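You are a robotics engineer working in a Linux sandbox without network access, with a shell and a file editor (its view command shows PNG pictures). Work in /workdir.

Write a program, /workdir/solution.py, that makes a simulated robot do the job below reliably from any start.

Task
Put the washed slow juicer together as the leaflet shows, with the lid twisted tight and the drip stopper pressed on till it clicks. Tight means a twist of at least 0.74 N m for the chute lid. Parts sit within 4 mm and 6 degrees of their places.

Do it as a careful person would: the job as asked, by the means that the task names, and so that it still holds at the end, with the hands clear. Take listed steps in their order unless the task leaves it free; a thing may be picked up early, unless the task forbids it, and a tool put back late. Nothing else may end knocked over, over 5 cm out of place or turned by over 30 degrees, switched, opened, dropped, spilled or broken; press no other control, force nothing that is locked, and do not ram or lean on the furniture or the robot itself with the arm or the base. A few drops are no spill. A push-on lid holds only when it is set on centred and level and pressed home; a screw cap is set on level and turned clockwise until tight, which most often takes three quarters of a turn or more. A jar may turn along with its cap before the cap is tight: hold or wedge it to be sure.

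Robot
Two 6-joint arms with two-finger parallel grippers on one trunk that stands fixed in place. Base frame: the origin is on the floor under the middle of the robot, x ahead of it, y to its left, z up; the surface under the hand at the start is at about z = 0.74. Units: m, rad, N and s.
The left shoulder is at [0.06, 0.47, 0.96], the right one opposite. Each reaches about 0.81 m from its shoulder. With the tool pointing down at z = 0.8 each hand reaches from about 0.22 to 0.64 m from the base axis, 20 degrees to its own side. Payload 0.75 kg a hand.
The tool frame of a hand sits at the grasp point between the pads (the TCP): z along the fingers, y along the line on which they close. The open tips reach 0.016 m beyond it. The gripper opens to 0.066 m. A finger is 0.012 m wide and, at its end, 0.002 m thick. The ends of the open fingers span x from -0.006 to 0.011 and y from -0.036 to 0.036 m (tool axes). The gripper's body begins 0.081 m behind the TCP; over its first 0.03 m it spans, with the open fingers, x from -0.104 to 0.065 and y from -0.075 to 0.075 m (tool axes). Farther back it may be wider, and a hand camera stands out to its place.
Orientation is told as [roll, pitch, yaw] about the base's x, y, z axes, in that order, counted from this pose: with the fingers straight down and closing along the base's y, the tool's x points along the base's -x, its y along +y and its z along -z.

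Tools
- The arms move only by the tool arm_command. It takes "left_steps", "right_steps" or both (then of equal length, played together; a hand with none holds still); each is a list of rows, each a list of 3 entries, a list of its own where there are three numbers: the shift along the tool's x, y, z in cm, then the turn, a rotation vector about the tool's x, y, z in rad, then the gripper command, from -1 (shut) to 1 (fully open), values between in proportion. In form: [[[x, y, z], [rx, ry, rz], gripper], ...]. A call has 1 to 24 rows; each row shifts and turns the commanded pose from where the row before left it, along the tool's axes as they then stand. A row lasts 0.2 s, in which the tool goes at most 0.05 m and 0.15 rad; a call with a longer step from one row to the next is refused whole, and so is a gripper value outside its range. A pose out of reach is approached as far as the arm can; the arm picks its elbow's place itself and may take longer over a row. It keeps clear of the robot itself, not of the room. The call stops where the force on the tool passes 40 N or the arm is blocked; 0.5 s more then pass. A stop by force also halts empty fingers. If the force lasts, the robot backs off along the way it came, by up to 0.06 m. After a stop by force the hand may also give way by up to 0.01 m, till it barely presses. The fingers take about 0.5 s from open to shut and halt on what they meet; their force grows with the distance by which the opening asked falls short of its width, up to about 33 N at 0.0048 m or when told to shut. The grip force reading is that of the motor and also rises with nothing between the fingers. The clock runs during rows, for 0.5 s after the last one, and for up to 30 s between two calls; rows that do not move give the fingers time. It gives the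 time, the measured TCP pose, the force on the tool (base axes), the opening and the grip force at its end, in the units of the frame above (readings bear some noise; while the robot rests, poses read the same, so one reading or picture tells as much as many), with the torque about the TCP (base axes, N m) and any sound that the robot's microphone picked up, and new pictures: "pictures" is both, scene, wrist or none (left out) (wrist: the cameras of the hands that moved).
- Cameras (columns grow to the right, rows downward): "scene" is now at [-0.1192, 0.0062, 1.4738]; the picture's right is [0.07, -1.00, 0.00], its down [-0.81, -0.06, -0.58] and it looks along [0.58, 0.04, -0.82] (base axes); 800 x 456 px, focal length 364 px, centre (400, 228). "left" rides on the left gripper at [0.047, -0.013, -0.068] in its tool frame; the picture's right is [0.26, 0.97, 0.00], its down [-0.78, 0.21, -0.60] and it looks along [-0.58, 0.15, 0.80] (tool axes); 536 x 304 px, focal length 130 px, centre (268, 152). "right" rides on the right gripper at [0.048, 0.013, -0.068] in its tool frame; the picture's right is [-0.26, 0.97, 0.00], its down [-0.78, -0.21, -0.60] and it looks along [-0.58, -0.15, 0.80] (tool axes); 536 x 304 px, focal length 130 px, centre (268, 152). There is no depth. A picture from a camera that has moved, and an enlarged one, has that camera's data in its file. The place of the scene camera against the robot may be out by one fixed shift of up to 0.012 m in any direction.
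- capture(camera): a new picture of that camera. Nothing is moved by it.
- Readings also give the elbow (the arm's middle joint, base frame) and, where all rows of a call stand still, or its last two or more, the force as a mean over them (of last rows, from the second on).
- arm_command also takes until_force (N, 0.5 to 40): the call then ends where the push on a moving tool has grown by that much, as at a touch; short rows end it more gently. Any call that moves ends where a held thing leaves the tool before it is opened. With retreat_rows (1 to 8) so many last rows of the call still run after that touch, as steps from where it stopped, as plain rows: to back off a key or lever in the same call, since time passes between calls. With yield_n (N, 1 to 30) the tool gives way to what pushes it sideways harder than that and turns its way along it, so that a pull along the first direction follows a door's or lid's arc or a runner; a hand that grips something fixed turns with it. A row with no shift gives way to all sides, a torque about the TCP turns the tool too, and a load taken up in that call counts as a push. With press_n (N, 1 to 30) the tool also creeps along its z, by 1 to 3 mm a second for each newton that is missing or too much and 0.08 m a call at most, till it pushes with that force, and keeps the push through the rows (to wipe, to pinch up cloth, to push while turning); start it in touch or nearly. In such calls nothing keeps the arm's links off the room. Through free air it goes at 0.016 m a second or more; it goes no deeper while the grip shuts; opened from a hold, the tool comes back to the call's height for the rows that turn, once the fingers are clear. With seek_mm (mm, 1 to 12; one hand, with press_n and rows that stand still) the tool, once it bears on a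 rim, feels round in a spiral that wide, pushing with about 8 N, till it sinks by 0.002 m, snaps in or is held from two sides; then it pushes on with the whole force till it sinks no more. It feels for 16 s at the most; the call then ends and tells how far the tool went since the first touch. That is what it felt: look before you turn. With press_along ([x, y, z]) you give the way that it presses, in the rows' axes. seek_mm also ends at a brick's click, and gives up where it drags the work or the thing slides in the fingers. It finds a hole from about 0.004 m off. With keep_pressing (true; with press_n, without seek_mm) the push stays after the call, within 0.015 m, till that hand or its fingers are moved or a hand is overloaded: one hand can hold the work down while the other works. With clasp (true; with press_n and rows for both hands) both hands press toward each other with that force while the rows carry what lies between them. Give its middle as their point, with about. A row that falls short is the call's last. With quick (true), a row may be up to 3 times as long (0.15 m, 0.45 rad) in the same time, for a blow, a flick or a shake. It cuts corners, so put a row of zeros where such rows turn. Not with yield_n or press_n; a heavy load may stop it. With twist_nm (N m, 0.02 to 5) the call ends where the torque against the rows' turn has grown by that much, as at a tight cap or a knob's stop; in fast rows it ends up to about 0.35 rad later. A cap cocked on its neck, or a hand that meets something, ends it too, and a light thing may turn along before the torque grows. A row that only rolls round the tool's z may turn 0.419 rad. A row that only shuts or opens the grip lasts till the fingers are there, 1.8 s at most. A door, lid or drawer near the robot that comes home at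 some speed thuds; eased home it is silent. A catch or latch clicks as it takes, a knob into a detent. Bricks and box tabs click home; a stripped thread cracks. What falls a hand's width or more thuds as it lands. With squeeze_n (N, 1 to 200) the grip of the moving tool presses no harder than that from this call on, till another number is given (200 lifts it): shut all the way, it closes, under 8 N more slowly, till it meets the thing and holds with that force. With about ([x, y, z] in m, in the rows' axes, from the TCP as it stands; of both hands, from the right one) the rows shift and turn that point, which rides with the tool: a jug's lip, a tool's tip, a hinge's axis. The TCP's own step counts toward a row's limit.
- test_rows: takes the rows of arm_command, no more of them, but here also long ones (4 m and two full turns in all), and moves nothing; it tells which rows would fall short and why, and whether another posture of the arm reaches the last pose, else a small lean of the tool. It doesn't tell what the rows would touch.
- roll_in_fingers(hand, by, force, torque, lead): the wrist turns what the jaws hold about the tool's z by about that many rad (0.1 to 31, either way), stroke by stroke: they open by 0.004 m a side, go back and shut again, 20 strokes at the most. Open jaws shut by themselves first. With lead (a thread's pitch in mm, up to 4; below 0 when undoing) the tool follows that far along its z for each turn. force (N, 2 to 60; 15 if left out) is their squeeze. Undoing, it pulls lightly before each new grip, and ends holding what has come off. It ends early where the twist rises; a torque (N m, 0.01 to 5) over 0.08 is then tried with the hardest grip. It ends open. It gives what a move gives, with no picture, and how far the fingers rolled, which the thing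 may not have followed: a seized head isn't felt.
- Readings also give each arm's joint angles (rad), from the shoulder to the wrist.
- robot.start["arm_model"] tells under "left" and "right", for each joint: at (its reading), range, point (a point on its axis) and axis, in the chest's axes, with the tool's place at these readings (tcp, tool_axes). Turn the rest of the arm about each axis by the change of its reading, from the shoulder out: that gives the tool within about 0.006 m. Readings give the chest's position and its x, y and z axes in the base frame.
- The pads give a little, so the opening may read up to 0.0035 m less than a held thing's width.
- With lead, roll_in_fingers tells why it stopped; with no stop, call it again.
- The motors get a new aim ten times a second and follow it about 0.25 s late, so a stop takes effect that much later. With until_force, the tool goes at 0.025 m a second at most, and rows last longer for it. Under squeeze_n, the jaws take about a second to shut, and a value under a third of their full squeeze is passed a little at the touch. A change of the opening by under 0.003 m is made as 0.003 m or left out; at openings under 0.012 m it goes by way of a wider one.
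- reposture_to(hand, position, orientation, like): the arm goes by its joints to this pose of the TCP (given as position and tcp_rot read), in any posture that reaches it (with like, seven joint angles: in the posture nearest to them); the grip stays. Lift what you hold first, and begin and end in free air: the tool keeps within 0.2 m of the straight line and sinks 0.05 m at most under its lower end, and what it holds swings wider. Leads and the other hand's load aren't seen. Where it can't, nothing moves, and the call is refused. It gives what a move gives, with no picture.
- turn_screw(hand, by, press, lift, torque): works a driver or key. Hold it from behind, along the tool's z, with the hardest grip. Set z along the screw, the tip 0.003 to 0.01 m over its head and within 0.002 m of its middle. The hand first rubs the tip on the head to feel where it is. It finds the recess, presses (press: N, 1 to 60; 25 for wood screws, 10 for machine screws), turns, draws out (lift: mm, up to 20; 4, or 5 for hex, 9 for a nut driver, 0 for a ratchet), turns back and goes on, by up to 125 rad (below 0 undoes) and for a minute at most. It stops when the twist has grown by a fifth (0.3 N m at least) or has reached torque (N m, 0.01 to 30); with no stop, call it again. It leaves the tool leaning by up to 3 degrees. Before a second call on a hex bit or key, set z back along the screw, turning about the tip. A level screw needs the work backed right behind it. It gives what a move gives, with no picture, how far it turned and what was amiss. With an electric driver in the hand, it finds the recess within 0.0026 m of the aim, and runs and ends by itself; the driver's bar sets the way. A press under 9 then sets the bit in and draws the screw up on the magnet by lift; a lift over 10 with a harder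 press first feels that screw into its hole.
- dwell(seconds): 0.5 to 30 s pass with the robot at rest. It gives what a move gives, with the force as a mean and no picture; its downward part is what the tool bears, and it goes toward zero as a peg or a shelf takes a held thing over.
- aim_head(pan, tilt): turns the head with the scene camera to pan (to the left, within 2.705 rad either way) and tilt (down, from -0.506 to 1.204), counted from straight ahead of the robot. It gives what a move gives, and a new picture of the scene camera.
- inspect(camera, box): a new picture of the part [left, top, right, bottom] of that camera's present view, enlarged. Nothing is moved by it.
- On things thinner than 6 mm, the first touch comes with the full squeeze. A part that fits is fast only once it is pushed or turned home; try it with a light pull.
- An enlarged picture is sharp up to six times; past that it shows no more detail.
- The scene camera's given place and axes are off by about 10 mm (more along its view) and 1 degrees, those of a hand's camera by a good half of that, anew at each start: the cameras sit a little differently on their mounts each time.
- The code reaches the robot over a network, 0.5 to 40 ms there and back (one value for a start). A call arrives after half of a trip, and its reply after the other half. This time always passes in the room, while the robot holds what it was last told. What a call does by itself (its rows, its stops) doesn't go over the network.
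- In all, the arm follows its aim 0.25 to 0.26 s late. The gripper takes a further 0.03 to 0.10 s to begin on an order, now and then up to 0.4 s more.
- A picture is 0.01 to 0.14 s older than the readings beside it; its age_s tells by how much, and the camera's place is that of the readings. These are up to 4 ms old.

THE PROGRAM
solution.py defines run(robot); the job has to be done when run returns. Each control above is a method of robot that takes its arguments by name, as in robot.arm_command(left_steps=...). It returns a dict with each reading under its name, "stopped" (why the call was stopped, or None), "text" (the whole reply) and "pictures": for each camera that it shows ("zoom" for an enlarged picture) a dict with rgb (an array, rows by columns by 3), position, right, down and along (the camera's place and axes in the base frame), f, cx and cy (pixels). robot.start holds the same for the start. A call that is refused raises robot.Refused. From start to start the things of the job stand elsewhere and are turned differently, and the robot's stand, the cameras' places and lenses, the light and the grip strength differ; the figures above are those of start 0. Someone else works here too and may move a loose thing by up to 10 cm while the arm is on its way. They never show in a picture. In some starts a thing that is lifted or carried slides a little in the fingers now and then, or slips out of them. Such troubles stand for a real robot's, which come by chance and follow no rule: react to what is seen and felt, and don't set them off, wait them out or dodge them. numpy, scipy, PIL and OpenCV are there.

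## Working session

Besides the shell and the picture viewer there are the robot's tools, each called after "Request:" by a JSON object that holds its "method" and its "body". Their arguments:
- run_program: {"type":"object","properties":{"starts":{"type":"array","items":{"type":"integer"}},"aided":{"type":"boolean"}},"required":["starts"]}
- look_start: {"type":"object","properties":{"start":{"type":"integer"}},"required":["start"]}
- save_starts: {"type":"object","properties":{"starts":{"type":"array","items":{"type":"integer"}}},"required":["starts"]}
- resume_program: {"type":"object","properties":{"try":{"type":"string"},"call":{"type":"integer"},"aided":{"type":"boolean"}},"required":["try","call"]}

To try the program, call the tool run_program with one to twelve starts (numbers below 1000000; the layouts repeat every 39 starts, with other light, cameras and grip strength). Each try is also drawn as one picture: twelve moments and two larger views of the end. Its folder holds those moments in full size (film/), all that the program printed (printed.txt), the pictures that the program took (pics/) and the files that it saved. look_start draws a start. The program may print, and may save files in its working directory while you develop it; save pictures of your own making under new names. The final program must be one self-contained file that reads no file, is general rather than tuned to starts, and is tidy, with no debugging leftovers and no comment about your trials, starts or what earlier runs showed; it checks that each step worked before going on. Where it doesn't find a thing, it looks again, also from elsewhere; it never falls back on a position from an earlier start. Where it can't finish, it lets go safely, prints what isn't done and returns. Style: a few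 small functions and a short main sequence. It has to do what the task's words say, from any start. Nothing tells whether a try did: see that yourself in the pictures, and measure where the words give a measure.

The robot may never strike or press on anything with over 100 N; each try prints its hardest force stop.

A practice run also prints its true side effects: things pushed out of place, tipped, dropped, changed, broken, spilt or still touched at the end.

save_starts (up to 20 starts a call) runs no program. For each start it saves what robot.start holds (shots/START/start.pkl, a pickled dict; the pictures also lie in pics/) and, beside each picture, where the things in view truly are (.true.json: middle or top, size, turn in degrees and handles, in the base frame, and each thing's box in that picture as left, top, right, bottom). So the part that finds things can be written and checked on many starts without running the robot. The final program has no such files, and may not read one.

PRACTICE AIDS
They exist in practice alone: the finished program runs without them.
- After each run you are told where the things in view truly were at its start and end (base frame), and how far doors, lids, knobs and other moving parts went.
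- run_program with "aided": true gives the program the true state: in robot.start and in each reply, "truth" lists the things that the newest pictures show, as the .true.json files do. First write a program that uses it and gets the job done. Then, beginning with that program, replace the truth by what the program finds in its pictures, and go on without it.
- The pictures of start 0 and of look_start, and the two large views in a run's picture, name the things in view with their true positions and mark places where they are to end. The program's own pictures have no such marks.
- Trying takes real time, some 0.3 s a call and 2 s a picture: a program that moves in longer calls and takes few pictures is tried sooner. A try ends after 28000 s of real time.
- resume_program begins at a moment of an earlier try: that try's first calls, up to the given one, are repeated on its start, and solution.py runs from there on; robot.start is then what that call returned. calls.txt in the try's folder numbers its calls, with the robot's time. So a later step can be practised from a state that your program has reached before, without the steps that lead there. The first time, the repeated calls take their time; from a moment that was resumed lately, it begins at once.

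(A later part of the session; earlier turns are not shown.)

```bash
cd /workdir; cat src/e_arm.py src/f_plan.py
```

```text
# ---------------------------------------------------------------- the arms

ELBOW, FOREARM, HAND = np.array([0.05955, 0, 0.3]), 0.3, 0.1998
REACH = 0.597  # of the wrist from the shoulder
LOWEST = np.array([-2.9, -1.7, 0.1, -2.95, 0.25, -2.95])  # joint angles that plans keep within
HIGHEST = np.array([2.9, 1.17, 2.75, 2.95, 2.1, 2.95])
SLACK = np.array([5.2, 11, 7.5, 1.5, 1.5, 3.5]) * 1e-3  # how far friction holds each joint behind its aim
MISREAD = np.r_[np.array([1, 0.8, 1.2, 1.6, 2.2, 2.2]) * DEG, 0.01, 0.01, 0.004]  # joints, then the shoulder's place
WANDER = np.array([0.15, 0.25, 0.3, 0.5, 0.5, 0.5]) * DEG  # the share of it that changes with the posture
DOWN = np.diag([-1.0, 1, -1, 1])
OPEN = 66 * MM


class Trouble(Exception):
    """A step did not go as planned."""


class Stopped(Trouble):
    """The robot ended a move early."""


class Arm:
    """One arm. Its joints read a little wrong; by how much is learnt from what the cameras see."""

    def __init__(self, robot, name, side):
        self.robot, self.name, self.side = robot, name, side
        self.shoulder = np.array([0.06, 0.47 * side, 0.96])
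        self.error = np.zeros(15)
        self.doubt = np.diag(np.r_[WANDER, MISREAD] ** 2)
        self.upper, self.fore = (Frame(shape=shape) for shape in LINK_SHAPES)
        self.hand = Frame(shape=hand_shape(side))
        self.fingers = [Frame(parent=self.hand, shape=finger_shape(s)) for s in (1, -1)]
        self.bodies = [self.upper, self.fore, self.hand, *self.fingers]
        self.lead, self.opening, self.q, self.held = np.zeros(6), OPEN, None, None
        self.read(robot.start)
        self.camera = Frame(inv(self.reading) @ camera_pose(robot.start["pictures"][name]), self.hand)

    def links(self, q, error=None):
        """Poses of upper arm, forearm and tool at these joint readings."""
        error = self.error if error is None else error
        q = np.moveaxis(q + error[:6] + error[6:12], -1, 0)
        upper = pose(self.shoulder + error[12:]) @ spin(Z, q[0]) @ spin(Y, q[1])
        fore = upper @ pose(ELBOW) @ spin(Y, q[2])
        return upper, fore, fore @ pose(FOREARM * UP) @ spin(Z, q[3]) @ spin(Y, q[4]) @ spin(Z, q[5]) @ pose(HAND * UP)

    def wrist(self, T):
        return T[..., :3, 3] - HAND * T[..., :3, 2] - self.shoulder - self.error[12:]

    def joints(self, T, error=None):
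        """Joint readings that put the tool at these poses, or as near as it gets."""
        error = self.error if error is None else error
        x, y, z = np.moveaxis(self.wrist(T) + self.error[12:] - error[12:], -1, 0)
        upper, crook = np.linalg.norm(ELBOW), math.atan2(ELBOW[0], ELBOW[2])
        bend = np.arccos(np.clip((x * x + y * y + z * z - upper ** 2 - FOREARM ** 2) / (2 * upper * FOREARM), -1, 1))
        pitch = np.arctan2(np.hypot(x, y), z) - np.arctan2(FOREARM * np.sin(bend), upper + FOREARM * np.cos(bend))
        M = spin(Y, -pitch - bend) @ spin(Z, -np.arctan2(y, x)) @ T
        q = [np.arctan2(y, x), pitch - crook, bend + crook, np.arctan2(M[..., 1, 2], M[..., 0, 2]),
             np.arccos(np.clip(M[..., 2, 2], -1, 1)), np.arctan2(M[..., 2, 1], -M[..., 2, 0])]
        return np.stack(q, -1) - error[:6] - error[6:12]

    def strain(self, T):
        """How awkward these tool poses are; infinite where the arm cannot take them."""
        q, spare = self.joints(T), REACH - np.linalg.norm(self.wrist(T), axis=-1)
        margin = np.minimum(q - LOWEST, HIGHEST - q).min(-1)
        cost = 3 * np.maximum(1 - spare / 0.02, 0) ** 2 + 3 * np.maximum(1 - margin / 0.25, 0) ** 2
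        return np.where((spare > 0) & (margin > 0), cost + 0.15 * (q[..., [3, 5]] ** 2).sum(-1), np.inf)

    def read(self, reply):
        rotation = Rotation.from_euler("xyz", reply[self.name + "_tcp_rot"]).as_matrix()
        self.reading = pose(reply[self.name + "_position"], rotation) @ DOWN
        self.width, self.reply = reply[self.name + "_grip_width"], reply
        q = self.joints(self.reading, np.zeros(15))
        keep = 1 if self.q is None else math.exp(-np.linalg.norm(q - self.q) / 1.5)
        fade = np.r_[np.full(6, keep), np.ones(9)]
        self.q, self.error = q, self.error * fade
        self.doubt = self.doubt * np.outer(fade, fade) + np.diag(np.r_[(1 - keep ** 2) * WANDER ** 2, np.zeros(9)])
        self.pose_bodies()

    def pose_bodies(self):
        self.upper.local, self.fore.local, self.hand.local = self.links(self.q)
        for finger, side in zip(self.fingers, (1, -1)):
            finger.local = pose((0, side * self.width / 2, 0))

    def sensitivity(self):
        """How the tool's pose, in its own axes, depends on each of the errors."""
        back = inv(self.links(self.q)[2])
        return np.array([untwist(back @ self.links(self.q, self.error + d)[2]) for d in np.eye(15) * 1e-4]).T * 1e4

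    def hand_doubt(self):
        H = self.sensitivity()
        return H @ self.doubt @ H.T + spread(0.4, 0.15)

    def learn(self, doubt_left):
        """The hand's frame has been fitted to pictures: take that into the errors."""
        H, before = self.sensitivity(), self.hand_doubt()
        seen = self.hand.local
        gain = self.doubt @ H.T @ np.linalg.inv(before)
        self.error = self.error + gain @ untwist(inv(self.links(self.q)[2]) @ seen)
        self.doubt = self.doubt - gain @ (before - doubt_left) @ gain.T
        self.error[:6] += wrap(self.joints(seen) - self.q)
        self.pose_bodies()

    def command(self, aims, **options):
        """Send the rows that lead from each aim (joint readings) to the next."""
        grip = float(np.clip(2 * self.opening / OPEN - 1, -1, 1))
        poses, rows = self.links(np.array(aims), np.zeros(15))[2], []
        for A, B in zip(poses, poses[1:]):
            count = 1 + int((np.linalg.norm(untwist(inv(A) @ B).reshape(2, 3), axis=1) / [0.049, 0.148]).max())
            for k in range(count):
                step = untwist(inv(between(A, B, k / count)) @ between(A, B, (k + 1) / count)).round(7)
                rows.append([(100 * step[:3]).tolist(), step[3:].tolist(), grip])
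        for first in range(0, len(rows), 24):
            self.read(self.robot.arm_command(**{self.name + "_steps": rows[first:first + 24]}, **options))
            if self.reply["stopped"]:
                self.lead = np.zeros(6)
                raise Stopped(f"the {self.name} arm was stopped: {self.reply['stopped']}")
        self.lead = aims[-1] - self.q

    def relax(self):
        self.command([self.q + self.lead, self.q])

    def set_opening(self, opening, **options):
        self.opening = opening
        self.command([self.q + self.lead] * 3, **options)

    def follow(self, way, pace=1.0, touching=False, **options):
        """Move through joint readings, each aim leading its joint by what friction holds it back."""
        way = np.concatenate([[self.q], *(np.linspace(a, b, 2 + int(np.abs(b - a).max() / 0.03))[1:]
                                          for a, b in zip([self.q, *way], way))])
        poses = self.links(way)[2]
        moves = np.array([untwist(inv(A) @ B) for A, B in zip(poses, poses[1:])]).reshape(-1, 2, 3)
        effort = np.c_[np.linalg.norm(moves, axis=2) / [0.042, 0.13], np.abs(np.diff(way, axis=0)) / 0.2].max(1)
        effort = np.r_[0, np.cumsum(effort / pace + 1e-9)]
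        calls = math.ceil(effort[-1] / 21)
        count = math.ceil(effort[-1] / calls + min(effort[-1], 2))
        speed = np.minimum(3, np.minimum(np.arange(count, 0, -1), np.arange(count) + 1))
        for call in range(calls):
            marks = (call + np.r_[0, np.cumsum(speed)] / speed.sum()) * effort[-1] / calls
            stops = np.array([np.interp(marks, effort, joint) for joint in way.T]).T
            leads = SLACK * np.clip(np.diff(stops, axis=0) / 2e-4, -1, 1)
            self.command([self.q + self.lead, *(stops[1:] + leads)], **options)
            if not touching:
                expected = np.where(np.abs(leads[-1]) == SLACK, leads[-1], self.lead.clip(-SLACK, SLACK))
                self.lead += (expected - self.lead) * min(0.3 + 0.05 * effort[-1] * pace, 0.8)

    def weights(self):
        """What counts in a miss of the tool: the foot of a held part, and sideways more than up or down."""
        foot = self.held.local[:3, 3] if self.held else np.zeros(3)
        shift = np.diag([1, 1, 0.6]) @ self.hand.T[:3, :3] @ np.c_[np.eye(3), np.cross(np.eye(3), foot).T]
        return np.r_[shift, 0.04 * np.eye(6)[3:]]

    def miss(self, target):
        return np.linalg.norm(self.weights() @ untwist(inv(self.hand.T) @ target))

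    def trim(self, target, within, tries=4, **options):
        """Correct a small miss. The big joints move in jerks, so they are used only where it pays."""
        for _ in range(tries):
            if self.miss(target) < within:
                break
            J, d = self.weights() @ self.sensitivity()[:, :6], self.weights() @ untwist(inv(self.hand.T) @ target)
            choices = []
            for big in itertools.product((0, 1), repeat=3):
                step = np.linalg.lstsq(J * [*big, 1, 1, 1], d, rcond=None)[0]
                choices.append((np.sum((J @ step - d) ** 2) + sum(big) * 0.8 * MM ** 2, step))
            self.follow([self.q + min(choices, key=lambda choice: choice[0])[1]], 0.5, **options)
        return self.miss(target) < within

    def glide(self, *targets, pace=0.5, **options):
        """Move the tool in straight lines through poses."""
        way = self.joints(np.array([between(A, B, share) for A, B in zip((self.hand.T, *targets), targets)
                                    for share in np.linspace(0, 1, 5)[1:]]))
        if np.abs(np.diff([self.q, *way], axis=0)).max() > 0.6:
            raise Trouble(f"the {self.name} arm has no straight way there")
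        self.follow(way, pace, **options)
# ---------------------------------------------------------------- planning grasps and ways

# A grip closes on a width at a height of the part, this far (depth) beyond the TCP. With a radius it pinches the wall.
Grip = collections.namedtuple("Grip", "height width depth leans radius slope cost", defaults=(0, 0, 0))
Plan = collections.namedtuple("Plan", "cost arm grip hold take put drop")
LOW, HIGH = range(10, 56, 6), range(30, 71, 5)
CUP = [Grip(64, 58, 3, LOW), Grip(76, 3, 8, range(5, 36, 6), 27.5, 0, 5)]
GRIPS = {
    "beaker": CUP,
    "pot": CUP,
    "sieve": [Grip(19, 58, 7, LOW)],
    "drum": [Grip(67, 3.4, 5, LOW, 57.5, 4.4)],
    "seal": [Grip(5.5, 30, 11.5, range(10, 56, 4))],
    "stopper": [Grip(11, 22, 8, LOW)],
    "cage": [Grip(61.5, 4, 11, LOW, 52)],
    "basket": [Grip(62.5, 3.4, 11, LOW, 46.7, 4.4)],
    "auger": [Grip(67, 17.8, 8, range(15, 66, 5))],
    "lid": [Grip(55, 51, 2, HIGH)],
    "hopper": [Grip(41.5, 3.2, 11, HIGH, 50.4)],
    "pusher": [Grip(80, 29, 6, HIGH)],
}
# A part's place is on another part, at a seat. On the way down the hand halts (height, step back) to look and
# correct; at the entry the part begins to fit in. Where the fingers don't fit beside it, it may slide the last bit.
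Place = collections.namedtuple("Place", "on seat halts entry slide", defaults=(0,))
PLACES = {
    "beaker": Place("base", (*JUICE, 12.2), [(22, 0)], 6),
    "pot": Place("base", (*PULP, 12.2), [(22, 0)], 6),
    "sieve": Place("beaker", (0, 0, 70.5), [(30, 0)], 14),
    "drum": Place("base", (0, 0, 120.3), [(75, 0), (45, 0), (14, 0)], 7),
    "seal": Place("base", (0, 0, 124.5), [(88, 25), (56, 0), (39, 0)], 33.5, 55),
    "stopper": Place("drum", (*PEG, 21), [(32, 0), (17, 0)], 11.7),
    "cage": Place("drum", (0, 0, 4.2), [(88, 0), (45, 0)], 74, 28),
    "basket": Place("drum", (0, 0, 4.2), [(88, 0), (45, 0)], 74, 28),
    "auger": Place("base", (0, 0, 134.5), [(78, 0), (30, 0)], 23.5, 20),
    "lid": Place("drum", (0, 0, 66.7), [(36, 0), (18, 0)], 12),
    "hopper": Place("lid", (0, 0, 61), [(30, 0)], 14),
    "pusher": Place("hopper", (0, 0, -35), [(92, 22), (60, 0)], 50, 20),
}
PAD = 3  # the middle of the pads, in mm along the tool's x
STANDOFF = 60 * MM
ROOMY = 25 * MM


class Room:
    """What stands in an arm's way, as a cloud of points. Farther out than edge, nothing is known."""

    def __init__(self, arm, bodies, edge):
        self.arm, self.edge = arm, edge
        self.points = np.concatenate([apply(body.T, piece.surface((3 if body.name in SHAPES else 15) * MM))
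                                      for body in bodies for piece in body.shape])
        self.tree = cKDTree(self.points)

    def gap_of(self, block, T, floor=TABLE):
        near = self.points[self.tree.query_ball_point(apply(T, block.middle), block.size + ROOMY)]
        corners = apply(T, block.corners)
        return min(block.distance(apply(inv(T), near)).min(initial=ROOMY),
                   corners[:, 2].min() - floor, self.edge - corners[:, 0].max())

    def gap(self, T, opening, load=None):
        """The least room round the hand at a tool pose; what is far from the tips counts as larger."""
        arm = self.arm
        gaps = [self.gap_of(block, T) - 5 * MM for block in arm.hand.shape]
        gaps.append(self.gap_of(arm.fore.shape[0], arm.links(arm.joints(T))[1]) - 5 * MM)
        for finger, side in zip(arm.fingers, (1, -1)):
            at = T @ pose((0, side * opening / 2, 0))
            gaps += [self.gap_of(finger.shape[0], at, floor=0), self.gap_of(finger.shape[1], at) - MM]
        if load:
            gaps.append(self.gap_of(hull_of(load.name), T @ load.local))
        return min(gaps)


@functools.cache
def hull_of(name):
    points = np.concatenate([piece.surface(3 * MM) for piece in SHAPES[name]])
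    directions = np.concatenate([ring(1, z, 1) for z in (-3, -0.2, 0.2, 3)])
    return Block(points[np.unique((points @ directions.T).argmax(0))] / MM)


def wide(grip):
    """The opening on the way to a part."""
    return min(OPEN, (grip.width + 20) * MM)


def loose(grip):
    """The opening that lets a part go."""
    return min(OPEN, (grip.width + 8) * MM)


def backed_off(T, grip, by=STANDOFF):
    return shifted(T, by * UP) if grip.radius else T @ pose(-by * UP)


def holds(name):
    """All tool poses for a part, in its own frame, with their grips and costs."""
    headings = np.arange(0, 360, 12) if name == "drum" else [0]
    for grip in GRIPS[name]:
        sides = (1, -1) if grip.radius else (0,)
        for heading, side, lean, flip in itertools.product(headings, sides, grip.leans, (0, 1)):
            hold = (spin(Z, heading * DEG) @ pose((0, side * grip.radius * MM, grip.height * MM))
                    @ spin(X, -side * grip.slope * DEG) @ spin(Y, -lean * DEG) @ DOWN @ spin(Z, flip * np.pi)
                    @ pose((-PAD * MM, 0, -grip.depth * MM)))
            yield grip, hold, grip.cost + 0.5 * flip + lean / (15 if grip.radius else 30)


def crowding(gap):
    return 6 * max(1 - gap / 0.015, 0) ** 2 if gap > 2 * MM else np.inf


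def taking(room, grip, T):
    return crowding(min(room.gap(backed_off(T, grip, by), wide(grip)) for by in (0, 0.02, STANDOFF))), 0


def halted(T, halt):
    """The tool's pose at a halt: so far above its end, and so far back towards the wrist."""
    return T + np.pad((halt[0] * UP - halt[1] * unit(T[..., :3, 2] * [1, 1, 0]))[..., None] * MM,
                      [(0, 0)] * (T.ndim - 2) + [(0, 1), (3, 0)])


def putting(room, grip, T, place):
    """The cost of setting a part down with the tool at T, and the height from which it must slide home."""
    drop = 0
    while (gap := room.gap(shifted(T, drop * UP), loose(grip))) < 2.5 * MM:
        drop += max(MM, 2.5 * MM - gap)
        if drop > place.slide * MM:
            return np.inf, 0
    end = shifted(T, drop * UP)
    above = [halted(T, halt) for halt in place.halts if halt[0] * MM > drop] + [backed_off(end, grip, 0.02)]
    gaps = [gap + (place.slide > 0) * 0.008] + [room.gap(P, loose(grip)) for P in above]
    return crowding(min(gaps)) + drop / 0.003, drop


def cheapest(poses, strains, judge):
    best = (np.inf, None, 0)
    for k in np.argsort(strains):
        if strains[k] >= best[0] - 0.3:
            break
        cost, drop = judge(poses[k])
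        if strains[k] + cost < best[0]:
            best = (strains[k] + cost, poses[k], drop)
    return best


def plan_move(rooms, name, here, there, place):
    """The best way to take a part from here to there in one grasp, or None."""
    turns = spin(Z, np.arange(0, 360, 360 if name == "drum" else 12) * DEG)
    options = []
    for room, (grip, hold, cost) in itertools.product(rooms, holds(name)):
        takes, puts, strain = here @ turns @ hold, there @ turns @ hold, room.arm.strain
        at_put = strain(np.array([backed_off(puts, grip), *(halted(puts, halt) for halt in place.halts)])).max(0)
        at_take = strain(np.array([takes, shifted(takes, 0.04 * UP), backed_off(takes, grip)])).max(0)
        options.append((cost + at_take.min() + at_put.min(), cost, room, grip, hold, takes, at_take, puts, at_put))
    best = Plan(np.inf, *[None] * 6)
    for bound, cost, room, grip, hold, takes, at_take, puts, at_put in sorted(options, key=lambda option: option[0]):
        if bound >= best.cost - 0.3:
            break
        put_cost, put, drop = cheapest(puts, at_put, lambda T: putting(room, grip, T, place))
        if cost + put_cost + at_take.min() < best.cost:
            take_cost, take, _ = cheapest(takes, at_take, lambda T: taking(room, grip, T))
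            if cost + put_cost + take_cost < best.cost:
                best = Plan(cost + put_cost + take_cost, room.arm, grip, hold, take, put, drop)
    return best if best.arm else None


def raised(arm, q, by):
    """The same tool pose higher up, drawn in as far as the reach asks."""
    T = shifted(arm.links(q)[2], by * UP)
    wrist = arm.wrist(T)
    excess = np.linalg.norm(wrist[:2]) - math.sqrt(max(REACH ** 2 - wrist[2] ** 2, 0.01))
    return arm.joints(shifted(T, -max(excess, 0) * unit(wrist * [1, 1, 0]))).clip(LOWEST, HIGHEST) if by else q


def plan_way(room, goal):
    """Joint readings that lead the hand, and what it holds, clear of everything to a goal."""
    arm = room.arm
    ends = arm.links(np.array([arm.q, goal]))[2]
    opening = max(arm.width, 0 if arm.held else arm.opening)
    at_ends = np.array([room.gap(T, opening, arm.held) for T in ends])

    @functools.cache
    def clear(a, b):
        for T in RANDOM.permutation(arm.links(np.linspace(a, b, 3 + int(np.abs(np.subtract(a, b)).sum() / 0.1)))[2]):
            needed = min(0.018, *(at_ends - 1.5 * MM + 0.1 * np.linalg.norm((ends - T)[:, :3, 3], axis=1)))
            if room.gap(T, opening, arm.held) < needed:
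                return False
        return True

    heights = sorted(itertools.product((0, 0.03, 0.07, 0.12, 0.2, 0.3), repeat=2), key=sum)
    vias = [[raised(arm, arm.q, a), raised(arm, goal, b)] for a, b in heights]
    vias += [[a, (raised(arm, (a + b) / 2, 0.1) + RANDOM.normal(0, 0.4, 6)).clip(LOWEST, HIGHEST), b] for a, b in vias * 3]
    for via in vias:
        way = list(dict.fromkeys(tuple(q) for q in (arm.q, *via, goal)))
        if all(clear(a, b) for a, b in zip(way, way[1:])):
            return np.array(way[1:] or [goal])
    raise Trouble(f"the {arm.name} arm finds no free way")


def plan_strokes(rooms, lid):
    """The arm, the grip and the tool poses of the longest clockwise stroke round the lid's chute."""
    headings = np.arange(150, -151, -6) * DEG
    best = (0, None, None, None)
    for room, (grip, hold, _) in itertools.product(rooms, holds("lid")):
        poses = pose(lid.p) @ spin(Z, headings) @ hold
        strain = np.maximum(room.arm.strain(poses), room.arm.strain(backed_off(poses, grip)))
        jumps = np.abs(np.diff(room.arm.joints(poses), axis=0, prepend=0)).max(1)
        if min(np.sum(strain < 3.5), 20) > best[0]:
            good = [s < 3.5 and jump < 0.3 and room.gap(T, OPEN) > 0.008 for T, s, jump in zip(poses, strain, jumps)]
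            for ok, run in itertools.groupby(range(len(poses)), good.__getitem__):
                run = list(run)
                run = run[max(len(run) - 20, 0) // 2:][:20]
                if ok and len(run) > best[0]:
                    best = (len(run), room.arm, grip, poses[run])
    if best[0] < 4:
        raise Trouble("no hand can turn the lid")
    return best[1:]
```

```bash
cd /workdir; cat src/g_eyes.py src/h_work.py
```

```text
# ---------------------------------------------------------------- looking

SEEN = 0.55  # the share of its edges that shows a part to be there


def bounds(part):
    return apply(part.T, hull_of(part.name).corners)


def loosely(part, mm, degrees):
    """A covariance for a part's pose. Only the drum and the base have a heading that matters."""
    heading = degrees[2] if part.name in ("drum", "base") else 0
    return spread(np.array(mm), np.array([*degrees[:2], heading]))


class Scene:
    """The robot, its cameras, and what is known about the parts."""

    def __init__(self, robot):
        self.robot = robot
        self.arms = [Arm(robot, "left", 1), Arm(robot, "right", -1)]
        self.trunk = Frame(shape=TRUNK)
        self.head = Frame()
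        self.lenses = dict(robot.start["pictures"])
        self.parts = {}

    def bodies(self):
        return [self.trunk, *self.parts.values(), *(body for arm in self.arms for body in arm.bodies)]

    def room(self, arm, part):
        """What is in the way of a grasp of this part."""
        others = [self.trunk, *(other for other in self.parts.values() if other is not part)]
        return Room(arm, others, max(part.p[0], self.parts["base"].p[0] + 0.03) + 0.11)

    def view(self, arm, points=None, most=6):
        """A picture of the head camera, or of an arm's, enlarged to take in these points."""
        name, camera = (arm.name, arm.camera) if arm else ("scene", self.head)
        lens = self.lenses[name]
        size = np.array(lens["rgb"].shape[1::-1])
        low, high, columns = np.zeros(2), size, (0, None)
        if points is not None:
            x = apply(inv(camera.T), points)
            uv = (lens["f"] * x[:, :2] / np.maximum(x[:, 2:], 0.01) + size / 2).clip(0, size)
            half = size / 2 * np.clip((np.ptp(uv, axis=0) / size).max() * 1.1 + 0.04, 1 / most, 1)
            middle = ((uv.min(0) + uv.max(0)) / 2).clip(half, size - half)
            low, high = middle - half, middle + half
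            if not arm:
                left, right = (np.sort(uv[:, 0])[[0, -1]] - low[0]) * size[0] / (2 * half[0])
                columns = max(int(left) - 90, 0), int(right) + 90
        reply = self.robot.inspect(camera=name, box=[*low.tolist(), *high.tolist()])
        blockers = [body for body in self.bodies() if not arm or body not in arm.bodies[:3]]
        return View(reply["pictures"]["zoom"], camera, blockers, columns)

    def near(self, view, point, radius):
        return [part for part in self.parts.values()
                if np.linalg.norm((part.p - point)[:2]) < radius and view.inside(view.project(bounds(part))).any()]

    def look(self, arm, free, focus=None):
        """Fit the hand's pose and these parts' poses to new pictures. Says whether the parts were seen."""
        tips = apply(arm.hand.T, np.array(box((0,), (-1, 1), (0, 1))) * [0, arm.width / 2, 0.016])
        points = np.concatenate([tips, *map(bounds, free), np.zeros((0, 3)) if focus is None else focus])
        wrist, head = self.view(arm, points if free else None, 3), self.view(None, points)
        sights = [(wrist, self.near(wrist, arm.hand.p, 0.2 if free else 0.45)),
                  (head, self.near(head, arm.hand.p, 0.15) * bool(free) + arm.fingers)]
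        before = {frame: frame.local for frame in free}
        shares, doubt = fit(sights, {arm.hand: arm.hand_doubt(), **free})
        if all(shares[part] > SEEN for part in free) and max(shares.values(), default=0) > SEEN:
            arm.learn(doubt[:6, :6])
            return True
        for frame, local in before.items():
            frame.local = local
        arm.pose_bodies()
        return False

    def see(self, part, doubt):
        """Fit one part to a close picture of the head camera."""
        view = self.view(None, bounds(part))
        return fit([(view, [part])], {part: doubt})[0][part]

    def calibrate_head(self):
        """The parts stand upright on the table: that tells how the head camera truly sits."""
        views = {part: self.view(None, bounds(part)) for part in self.parts.values()}
        for part, view in views.items():
            fit([(view, [part])], {part: loosely(part, (5, 5, 0), (0, 0, 5))})
        free = {part: loosely(part, (15, 15, 0), (0, 0, 3)) for part in views}
        for _ in range(2):
            fit([(view, [part]) for part, view in views.items()], {self.head: spread(8, 0.7), **free}, search=False)

    def calibrate_mount(self, arm):
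        """The fingers tell how the camera truly sits on the hand."""
        corners = np.concatenate([apply(finger.T, finger.shape[0].corners) for finger in arm.fingers])
        view = self.view(arm, corners[np.argsort(corners @ -arm.hand.T[:3, 2])[:8]], 2)
        return min(fit([(view, arm.fingers)], {arm.camera: spread(5, 0.5)})[0][finger] for finger in arm.fingers)

    def travel(self, arm, target):
        others = [body for body in self.bodies() if body not in (*arm.bodies, arm.held)]
        room = Room(arm, others, max(0.56, target[0, 3], arm.hand.p[0]) + 0.12)
        arm.follow(plan_way(room, arm.joints(target)))

    def parking(self, arm):
        return pose((0.27, 0.56 * arm.side, 1.1)) @ spin(Z, 0.4 * arm.side) @ DOWN

    def park(self, arm):
        if arm.miss(self.parking(arm)) > 0.05:
            self.travel(arm, self.parking(arm))
# ---------------------------------------------------------------- moving one part

SQUEEZE = {"seal": 6}


def seat_of(scene, name):
    place = PLACES[name]
    under = scene.parts[place.on].T
    return pose(apply(under, np.array(place.seat) * MM)) @ spin(Z, yaw_of(under))


def misfit(part, seat):
    """How far a part is from a seat: sideways, upward, and turned."""
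    off = inv(seat) @ part.T
    turned = np.linalg.norm(untwist(off)[3:]) if part.name == "drum" else lean_of(off)
    return np.linalg.norm(off[:2, 3]), off[2, 3], turned


def look_in_hand(scene, arm, mm, degrees, focus=None):
    part = arm.held
    if not (scene.look(arm, {part: loosely(part, [mm] * 3, [degrees] * 3)}, focus)
            or scene.look(arm, {part: loosely(part, [5] * 3, [10] * 3)}, focus)):
        raise Trouble(f"the {part.name} is not seen in the fingers")


def reach_for(scene, arm, part, grip, take):
    """Bring the open fingers round a part, looking on the way."""
    hold = inv(part.T) @ take
    arm.opening = wide(grip)
    scene.travel(arm, backed_off(take, grip))
    for by in (0.03, 0.015, 0.015):
        before = inv(part.T) @ arm.hand.T
        if not scene.look(arm, {part: loosely(part, (2, 2, 0.3), (0, 0, 2))}):
            raise Trouble(f"the {part.name} is not where it was")
        if arm.miss(part.T @ before) < 2.5 * MM:
            break
        arm.glide(backed_off(part.T @ hold, grip, by))
    arm.glide(backed_off(part.T @ hold, grip, min(by + 0.015, 0.8 * arm.miss(part.T @ hold))), part.T @ hold)
    arm.trim(part.T @ hold, 1.5 * MM, touching=True)


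def grasp(arm, part, grip):
    arm.set_opening(0, squeeze_n=SQUEEZE.get(part.name, 200))
    if not max(grip.width - 6, 0.8) * MM < arm.width < (grip.width + 6) * MM:
        raise Trouble(f"the fingers missed the {part.name}")


def pick_up(scene, part, plan):
    arm = plan.arm
    reach_for(scene, arm, part, plan.grip, plan.take)
    grasp(arm, part, plan.grip)
    part.attach(arm.hand)
    arm.held = part
    arm.glide(shifted(arm.hand.T, 0.04 * UP))
    look_in_hand(scene, arm, 2, 4)


def aim(arm, seat, plan, halt):
    """The tool pose that holds the part upright at a halt over a seat."""
    part = arm.held
    end = seat @ inv(part.local)
    if part.name != "drum":
        heading = [math.atan2(T[1, 1], T[0, 1]) for T in (plan.put, end)]
        end = seat @ spin(Z, heading[0] - heading[1]) @ inv(part.local)
    return halted(end, halt)


def line_up(scene, plan, seat, halt):
    """Look at a halt, and correct until the held part is about over its seat."""
    arm, focus = plan.arm, apply(seat, hull_of(plan.arm.held.name).corners)
    for _ in range(4):
        look_in_hand(scene, arm, 0.7, 1.5, focus)
        miss = arm.miss(aim(arm, seat, plan, halt))
        if miss > 2 * MM:
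            arm.glide(aim(arm, seat, plan, halt))
        if miss < 5 * MM:
            return


def let_go(arm, grip):
    arm.relax()
    arm.held.attach(None)
    arm.held = None
    arm.set_opening(max(loose(grip), min(OPEN, arm.width + 8 * MM)))
    arm.glide(backed_off(arm.hand.T, grip, 0.055))


def set_down(scene, part, plan, seat, place):
    arm, drop = plan.arm, plan.drop / MM
    halts = [halt for halt in place.halts if halt[0] > drop + 2]
    scene.travel(arm, aim(arm, seat, plan, halts[0]))
    for halt in halts:
        if halt is not halts[0]:
            arm.glide(aim(arm, seat, plan, halt), pace=0.3)
        line_up(scene, plan, seat, halt)
    stops = [h for h in (place.entry + 3, place.entry - 4) if drop + 2 < h < halts[-1][0] - 3]
    for height in (*stops, drop):
        arm.glide(aim(arm, seat, plan, (height, 0)), pace=0.2, touching=True)
        arm.trim(aim(arm, seat, plan, (height, 0)), 1.3 * MM, touching=True)
    look_in_hand(scene, arm, 1, 2)
    if part.name == "stopper":
        press_on(scene, arm)
    let_go(arm, plan.grip)
    part.local = shifted(part.T, -plan.drop * UP)
    scene.look(arm, {part: loosely(part, (2, 2, 3), (2, 2, 2))})


def move(scene, name):
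    part, place, seat = scene.parts[name], PLACES[name], seat_of(scene, name)
    plan = plan_move([scene.room(arm, part) for arm in scene.arms], name, part.T, seat, place)
    if not plan:
        raise Trouble(f"no grasp takes the {name} to its place")
    for arm in scene.arms:
        if arm is not plan.arm:
            scene.park(arm)
    pick_up(scene, part, plan)
    set_down(scene, part, plan, seat, place)


def press_on(scene, arm):
    start = arm.hand.T
    for depth in range(3, 25, 3):
        arm.glide(shifted(start, -depth * MM * UP), pace=0.1, touching=True)
        look_in_hand(scene, arm, 1, 2)
        if "click" in arm.reply["text"] or arm.reply[arm.name + "_contact_force"][2] > 30:
            break


def twist_lid(scene):
    lid = scene.parts["lid"]
    arm, grip, stroke = plan_strokes([scene.room(arm, lid) for arm in scene.arms], lid)
    for other in scene.arms:
        if other is not arm:
            scene.park(other)
    reach_for(scene, arm, lid, grip, stroke[0])
    for _ in range(int(12 * DEG ** -1 / (6 * len(stroke))) + 1):
        grasp(arm, lid, grip)
        try:
            for piece in np.array_split(stroke[1:], 3):
                arm.glide(*shifted(piece, -2 * MM * UP), pace=0.5, touching=True, twist_nm=1.0)
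        except Stopped:
            break
        finally:
            scene.look(arm, {lid: loosely(lid, (1, 1, 2), (2, 2, 0))})
            arm.relax()
            arm.set_opening(OPEN)
        arm.glide(*stroke[::-1], pace=1)
        scene.look(arm, {lid: loosely(lid, (1, 1, 2), (2, 2, 0))})
        arm.trim(stroke[0], 1.5 * MM)
    arm.glide(backed_off(arm.hand.T, grip))


def survey(scene):
    for arm in scene.arms:
        arm.follow([arm.joints(scene.parking(arm))])
    scene.lenses["scene"] = scene.robot.aim_head(pan=0, tilt=0.9)["pictures"]["scene"]
    scene.head.local = camera_pose(scene.lenses["scene"])
    find_all(scene)
    scene.calibrate_head()
    for arm in scene.arms:
        scene.travel(arm, pose((0.36, 0.3 * arm.side, 0.96)) @ spin(Z, -0.5 * arm.side) @ spin(Y, -0.35) @ DOWN)
        scene.calibrate_mount(arm)
        scene.look(arm, {})
        scene.park(arm)
```

```bash
cd /workdir; for f in build hooks main_aided fake plantest lib mont; do echo "#### $f"; cat dev/$f.py; done; ls runs/009_start4 | head -30; ls runs/009_start4/pics | head
```

```text
#### build
import sys,glob
# build.py [main-file [resume-state [parts,...]]]
a=sys.argv[1:]
s='\n\n'.join(open(f).read().rstrip('\n')+'\n' for f in sorted(glob.glob('/workdir/src/*.py')))
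if a:
    s+='\n\n'+open('/workdir/dev/hooks.py').read()+'\nRESUME=%r\nTODO=%r\n'%(a[1] if len(a)>1 and a[1]!='-' else None,a[2].split(',') if len(a)>2 else None)+open('/workdir/dev/%s.py'%a[0]).read()
open('/workdir/solution.py','w').write(s); compile(s,'s','exec')
#### hooks
# ---------------------------------------------------------------- development only
import os, pickle, sys, time, traceback
np.set_printoptions(precision=1, suppress=True, linewidth=200)
NAMES={'juicer motor base':'base','juice beaker':'beaker','pulp pot':'pot','froth sieve':'sieve','juicer drum':'drum','shaft seal':'seal','wiper cage':'cage','strainer basket':'basket','juicer auger':'auger','fruit hopper':'hopper','fruit pusher':'pusher','drip stopper':'stopper','chute lid':'lid'}
OFF=dict(drum=(-.002,.0112,0),base=(0,.023,0))
class Traced:
    def __init__(s,robot):
        s.robot=robot; s.start=robot.start; s.Refused=robot.Refused; s.n=0; s.truth={}; s.t=0; s.cost=collections.Counter(); s.cnt=collections.Counter(); s.note(robot.start); s.f=open('log.txt','w'); s.raw=open('raw.txt','w')
    def note(s,r):
        s.t=r.get('time',s.t)
        for t in r.get('truth',[]):
            if t['name'] in NAMES: s.truth[NAMES[t['name']]]=t
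    def __getattr__(s,k):
        def call(**a):
            t0=time.time(); r=getattr(s.robot,k)(**a); s.cost[k+a.get('camera','')]+=time.time()-t0; s.cnt[k+a.get('camera','')]+=1; s.n+=1; s.note(r); s.last=r
            print(s.n,k,{x:(y if 'steps' not in x else len(y)) for x,y in a.items()},'\n',r['text'],file=s.raw,flush=True)
            extra=[l for l in r['text'].split('\n') if not l.startswith(('time','left','right','chest','head pan'))]
            if k!='inspect' and extra: log('   !',k,' | '.join(extra)[:300])
            return r
        return call
def log(*a): print('%d %.0fs'%(TR.n,TR.t),*a,file=TR.f,flush=True)
def tr(name):
    t=TR.truth.get(name); return t and '%.0f %.0f z%.0f..%.0f t%s y%.0f'%(*np.array(t['centre'][:2])*1e3,*(np.array(t['foot_top_z'])-.74)*1e3,t['tilt'],t['yaw'])
def est(p):
    return '%s %.1f %.1f z%.1f t%.1f y%.0f'%(p.name,*apply(p.T,np.r_[0,0,hull_of(p.name).middle[2]]-OFF.get(p.name,(0,0,0)))[:2]*1e3,(p.p[2]-.74)*1e3,lean_of(p.T)/DEG,yaw_of(p.T)/DEG)
def overlay(view,bodies):
    im=view.rgb.copy()
    for b in bodies:
        p,t=view.outline(b,bodies,7)
        if not len(p): continue
        uv=view.project(p); d=view.misses(uv,view.normals(p,t))[1]
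        for (u,v),e in zip(uv,d): cv2.circle(im,(int(u*16),int(v*16)),14,(0,255,0) if e<1.3 else (255,0,255),-1,cv2.LINE_AA,4)
    return im
_fit=fit
def fit(sights,free,search=True):
    before={f:f.local for f in free}; t0=time.process_time(); shares,doubt=_fit(sights,free,search)
    if len(sights)<=3 and not QUIET:
        log('  fit',' '.join('%s:%.2f'%(b.name[:4] or 'f',v) for b,v in shares.items()),'|',' '.join('%s %s'%(f.name or 'hand',untwist(inv(before[f])@f.local)/([MM]*3+[DEG]*3)) for f in free),'%.1fs'%(time.process_time()-t0))
        ims=[overlay(v,b) for v,b in sights]; H=max(i.shape[0] for i in ims)
        im=np.hstack([cv2.resize(i,(i.shape[1]*H//i.shape[0],H)) for i in ims]); cv2.imwrite('fit%03d.jpg'%TR.n,im[...,::-1],[1,88])
        for f in free:
            if f.name and TR.truth: log('     ',est(f),'| true',tr(f.name))
    return shares,doubt
QUIET=False
def _wrap(name):
    f=getattr(Arm,name)
    def g(self,*a,**k):
        n=TR.n; target=a[-1] if name=='glide' else a[0]
        try: return f(self,*a,**k)
        finally:
          d=target[:3,3]-self.hand.p
          if TR.n>n: log('  '+name,self.name[0],'x%d'%(TR.n-n),'miss',d*1e3,'%.1fdeg'%(np.linalg.norm(untwist(inv(self.hand.T)@target)[3:])/DEG),'F',np.array(self.reply[self.name+'_contact_force']),'Mz',self.reply[self.name+'_moment'][2],'w%.1f'%(self.width*1e3))
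    setattr(Arm,name,g)
_wrap('glide'); _wrap('trim')
_plan=plan_move
def plan_move(rooms,name,*a):
    t0=time.process_time(); p=_plan(rooms,name,*a)
    log('PLAN',name,p and '%s lean %.0f flip %d pinch %d cost %.1f drop %.0f'%(p.arm.name,180-lean_of(p.hold)/DEG,p.hold[2,0]>0,p.grip.radius>0,p.cost,p.drop*1e3),'%.1fs'%(time.process_time()-t0)); return p
def save_state(scene,tag):
    S=dict(n=TR.n,head=scene.head.local,lens={k:dict(v,rgb=np.broadcast_to(np.uint8(0),v['rgb'].shape[:2]+(0,))) for k,v in scene.lenses.items()},truth=TR.truth,parts={k:p.T for k,p in scene.parts.items()},
      arms=[{k:getattr(a,k) for k in('error','doubt','lead','opening','q')}|dict(cam=a.camera.local) for a in scene.arms],extra={k:v for k,v in vars(scene).items() if k not in('robot','arms','trunk','head','lenses','parts')})
def load_state(robot,path):
    S=pickle.load(open(path,'rb')); robot.start=dict(robot.start,pictures=S['lens']); scene=Scene(robot); scene.head.local=S['head']; TR.truth={**S['truth'],**TR.truth}
    scene.parts={k:Frame(T,shape=SHAPES[k],name=k) for k,T in S['parts'].items()}; vars(scene).update(S['extra'])
    for a,d in zip(scene.arms,S['arms']):
        a.camera.local=d.pop('cam'); vars(a).update(d); a.pose_bodies()
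    TR.n=S['n']; return scene
def true_pose(n):
    t=TR.truth[n]; return pose(np.r_[t['centre'][:2],.74])@spin(Z,t['yaw']*DEG)@pose(OFF.get(n,(0,0,0)))
#### main_aided
def find_all(scene):
    for n in SHAPES:
        scene.parts[n]=Frame(true_pose(n),shape=SHAPES[n],name=n)
        b=bounds(scene.parts[n])
    # the truth is in the true frame; shift it to where the nominal camera shows it
    global QUIET; QUIET=True
    v=scene.view(None); _fit([(v,list(scene.parts.values()))],{scene.head:spread(8,.7)})
def run(robot):
    global TR,QUIET
    TR=robot=Traced(robot)
    try:
        if RESUME: scene=load_state(robot,RESUME)
        else:
            scene=Scene(robot); ch=scene.calibrate_head
            def cal():
                global QUIET
                ch(); QUIET=False
                for p in scene.parts.values(): log(est(p),'| true',tr(p.name))
            scene.calibrate_head=cal; survey(scene); del scene.calibrate_head
        for name in TODO or PLACES:
            save_state(scene,name)
            for k in range(2):
                try: twist_lid(scene) if name=='twist' else move(scene,name); break
                except Trouble as e:
                    log('TROUBLE',e); print(name,e)
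                    if 'not where' not in str(e) or name=='twist':
                        for a in scene.arms:
                            if a.held: let_go(a,GRIPS[name][0])
                        if name in('drum','lid'): return
                        break
                    scene.view(None); scene.parts[name].local=true_pose(name)
            if name!='twist': log('DONE',name,np.array(misfit(scene.parts[name],seat_of(scene,name)))/[MM,MM,DEG])
        save_state(scene,'end')
    except Exception:
        log(traceback.format_exc()); print(traceback.format_exc()[-600:])
#### fake
# runs solution.py against a kinematic stand-in (no pictures) to catch plain errors
import sys,pickle,json,types,os; sys.path.insert(0,'/workdir/dev'); import util, numpy as np
from scipy.spatial.transform import Rotation as Rot
os.makedirs('/tmp/fake',exist_ok=True); os.chdir('/tmp/fake')
G={}; exec(compile(open('/workdir/solution.py').read(),'solution.py','exec'),G)
class Robot:
    Refused=ValueError
    def __init__(s,st):
        s.start=pickle.load(open(f'/workdir/shots/{st}/start.pkl','rb')); s.start['truth']=json.load(open(f'/workdir/shots/{st}/pics/000_scene.true.json'))['things']
        s.r={k:v for k,v in s.start.items() if k not in('pictures',)}; s.r.update(text='',stopped=None); s.w=0
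    def arm_command(s,**k):
        for h in('left','right'):
            if h+'_steps' in k:
                p,R=util.pose(s.r,h); assert len(k[h+'_steps'])<=24
                for d,v,g in k[h+'_steps']:
                    assert np.linalg.norm(d)<=5 and np.linalg.norm(v)<=.15,(d,v)
                    p=p+R@np.array(d)/100; R=R@util.rv2R(v); s.r['time']+=.2
                s.r[h+'_position']=p; s.r[h+'_tcp_rot']=Rot.from_matrix(R@util.D).as_euler('xyz'); s.r[h+'_grip_width']=max((g+1)*.033,s.w if g==-1 else 0)
        s.r['time']+=.5
        return dict(s.r)
    def aim_head(s,**k): return dict(s.r,pictures=s.start['pictures'])
    def inspect(s,camera,box): return dict(s.r,pictures={'zoom':s.start['pictures'][camera]})
for st in sys.argv[1:]:
    rb=Robot(st)
    G['fit']=G['_fit']=lambda sights,free,search=True:(G['collections'].defaultdict(lambda:1.,{0:1.}),np.eye(6*len(free))*1e-6)
    G['View'].find_edges=lambda s:None
    g=G.setdefault('_grasp',G['grasp'])
    def grasp(arm,part,grip): rb.w=grip.width/1e3; g(arm,part,grip)
    G['grasp']=grasp
    G['run'](rb); print(st,'time',round(rb.r['time']),'calls',G['TR'].n,[l.strip() for l in open('log.txt') if 'TROUBLE' in l])
#### plantest
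from lib import *
import json,types
NAMES={'juicer motor base':'base','juice beaker':'beaker','pulp pot':'pot','froth sieve':'sieve','juicer drum':'drum','shaft seal':'seal','wiper cage':'cage','strainer basket':'basket','juicer auger':'auger','fruit hopper':'hopper','fruit pusher':'pusher','drip stopper':'stopper','chute lid':'lid'}
OFF=dict(drum=(-.002,.0112,0),base=(0,.023,0))
def world(things):
    return {NAMES[t['name']]:Frame(pose(np.r_[t['centre'][:2],.74])@spin(Z,t['yaw']*DEG)@pose(OFF.get(NAMES[t['name']],(0,0,0))),shape=SHAPES[NAMES[t['name']]],name=NAMES[t['name']]) for t in things if t['name'] in NAMES}
if __name__=='__main__':
  for s in map(int,sys.argv[1:]):
    st=pickle.load(open(f'/workdir/shots/{s}/start.pkl','rb')); W=world(json.load(open(f'/workdir/shots/{s}/pics/000_scene.true.json'))['things'])
    robot=types.SimpleNamespace(start=st); arms=[Arm(robot,n,k) for n,k in (('left',1),('right',-1))]; out=[]; t0=time.time()
    for n,pl in PLACES.items():
        goal=W[pl.on].T@pose(np.array(pl.seat)*MM)
        rooms=[Room(a,[b for k,b in W.items() if k!=n]+[Frame(shape=TRUNK)],max(W[n].p[0]+.1,W['base'].p[0]+.13)) for a in arms]
        p=plan_move(rooms,n,W[n].T,goal,pl)
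        out.append(n[:4]+':'+('NONE' if not p else '%s%.0f%s%s,%.0f%s'%(p.arm.name[0],180-lean_of(p.hold)/DEG,'f'*int(p.hold[2,0]>0),'p'*(p.grip.radius>0),p.cost,(',d%.0f'%(p.drop/MM) if p.drop else ''))))
        W[n].local=goal
    print(s,' '.join(out),'%.0fs'%(time.time()-t0),flush=True)
#### lib
import sys,pickle,glob,os,time; sys.path.insert(0,'/workdir/dev')
from show import sheet
import util
for _f in sorted(glob.glob('/workdir/src/*.py')): exec(compile(open(_f).read(),_f,'exec'))
np.set_printoptions(precision=2,suppress=True,linewidth=170)
def camT(P):
    R=np.c_[P['right'],P['down'],P['along']]; u,_,v=np.linalg.svd(R); return pose(P['position'],u@v)
def overlay(view,bodies,k=1,crop=True,pad=25,step=5):
    im=cv2.resize(view.rgb,None,fx=k,fy=k,interpolation=cv2.INTER_CUBIC); U=[]
    for b in bodies:
        p,t=view.outline(b,bodies,step)
        if not len(p): continue
        uv=view.project(p); d=view.misses(uv,view.normals(p,t))[1]; U.append(uv)
        for (u,v),e in zip(uv,d): cv2.circle(im,(int(((u+.5)*k-.5)*16),int(((v+.5)*k-.5)*16)),10,(0,255,0) if e<1.3 else (255,0,255),-1,cv2.LINE_AA,4)
    if crop and U:
        U=np.concatenate(U)*k; a=np.maximum(U.min(0)-pad,0).astype(int); b=(U.max(0)+pad).astype(int); im=im[a[1]:b[1],a[0]:b[0]]
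    return np.ascontiguousarray(im)
def fitsize(im,w,h=None):
    s=min(w/im.shape[1],(h or w)/im.shape[0]); return cv2.resize(im,None,fx=s,fy=s,interpolation=cv2.INTER_AREA if s<1 else cv2.INTER_CUBIC)
#### mont
import sys
from PIL import Image, ImageDraw
def mont(files,out,cols=3,crop=None,scale=1.0,label=True):
    ims=[Image.open(f).convert('RGB') for f in files]
    if crop: ims=[i.crop(crop) for i in ims]
    ims=[i.resize((int(i.width*scale),int(i.height*scale)),Image.LANCZOS) for i in ims]
    w=max(i.width for i in ims);h=max(i.height for i in ims)
    M=Image.new('RGB',(w*cols,h*((len(ims)+cols-1)//cols)))
    for k,i in enumerate(ims):
        if label: ImageDraw.Draw(i).text((2,2),'/'.join(files[k].split('/')[-3:]).replace('pics/','')[-32:],fill=(255,255,0))
        M.paste(i,((k%cols)*w,(k//cols)*h))
    M.save(out)
if __name__=='__main__':
    a=sys.argv[1:]; out=a.pop(0); cols=int(a.pop(0)); scale=float(a.pop(0)); crop=None
    if ',' in a[0]: crop=tuple(map(int,a.pop(0).split(',')))
    mont(a,out,cols,crop,scale)
calls.txt
film
film.png
fit019.jpg
fit021.jpg
fit024.jpg
fit026.jpg
fit030.jpg
fit033.jpg
fit041.jpg
fit044.jpg
fit047.jpg
fit050.jpg
fit054.jpg
fit059.jpg
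fit064.jpg
fit067.jpg
fit076.jpg
fit078.jpg
fit085.jpg
fit091.jpg
fit093.jpg
fit096.jpg
fit100.jpg
fit111.jpg
fit114.jpg
fit117.jpg
fit120.jpg
fit123.jpg
fit126.jpg
000_left.json
000_left.png
000_right.json
000_right.png
000_scene.json
000_scene.png
004_scene.json
004_scene.png
005_zoom.json
005_zoom.png
```

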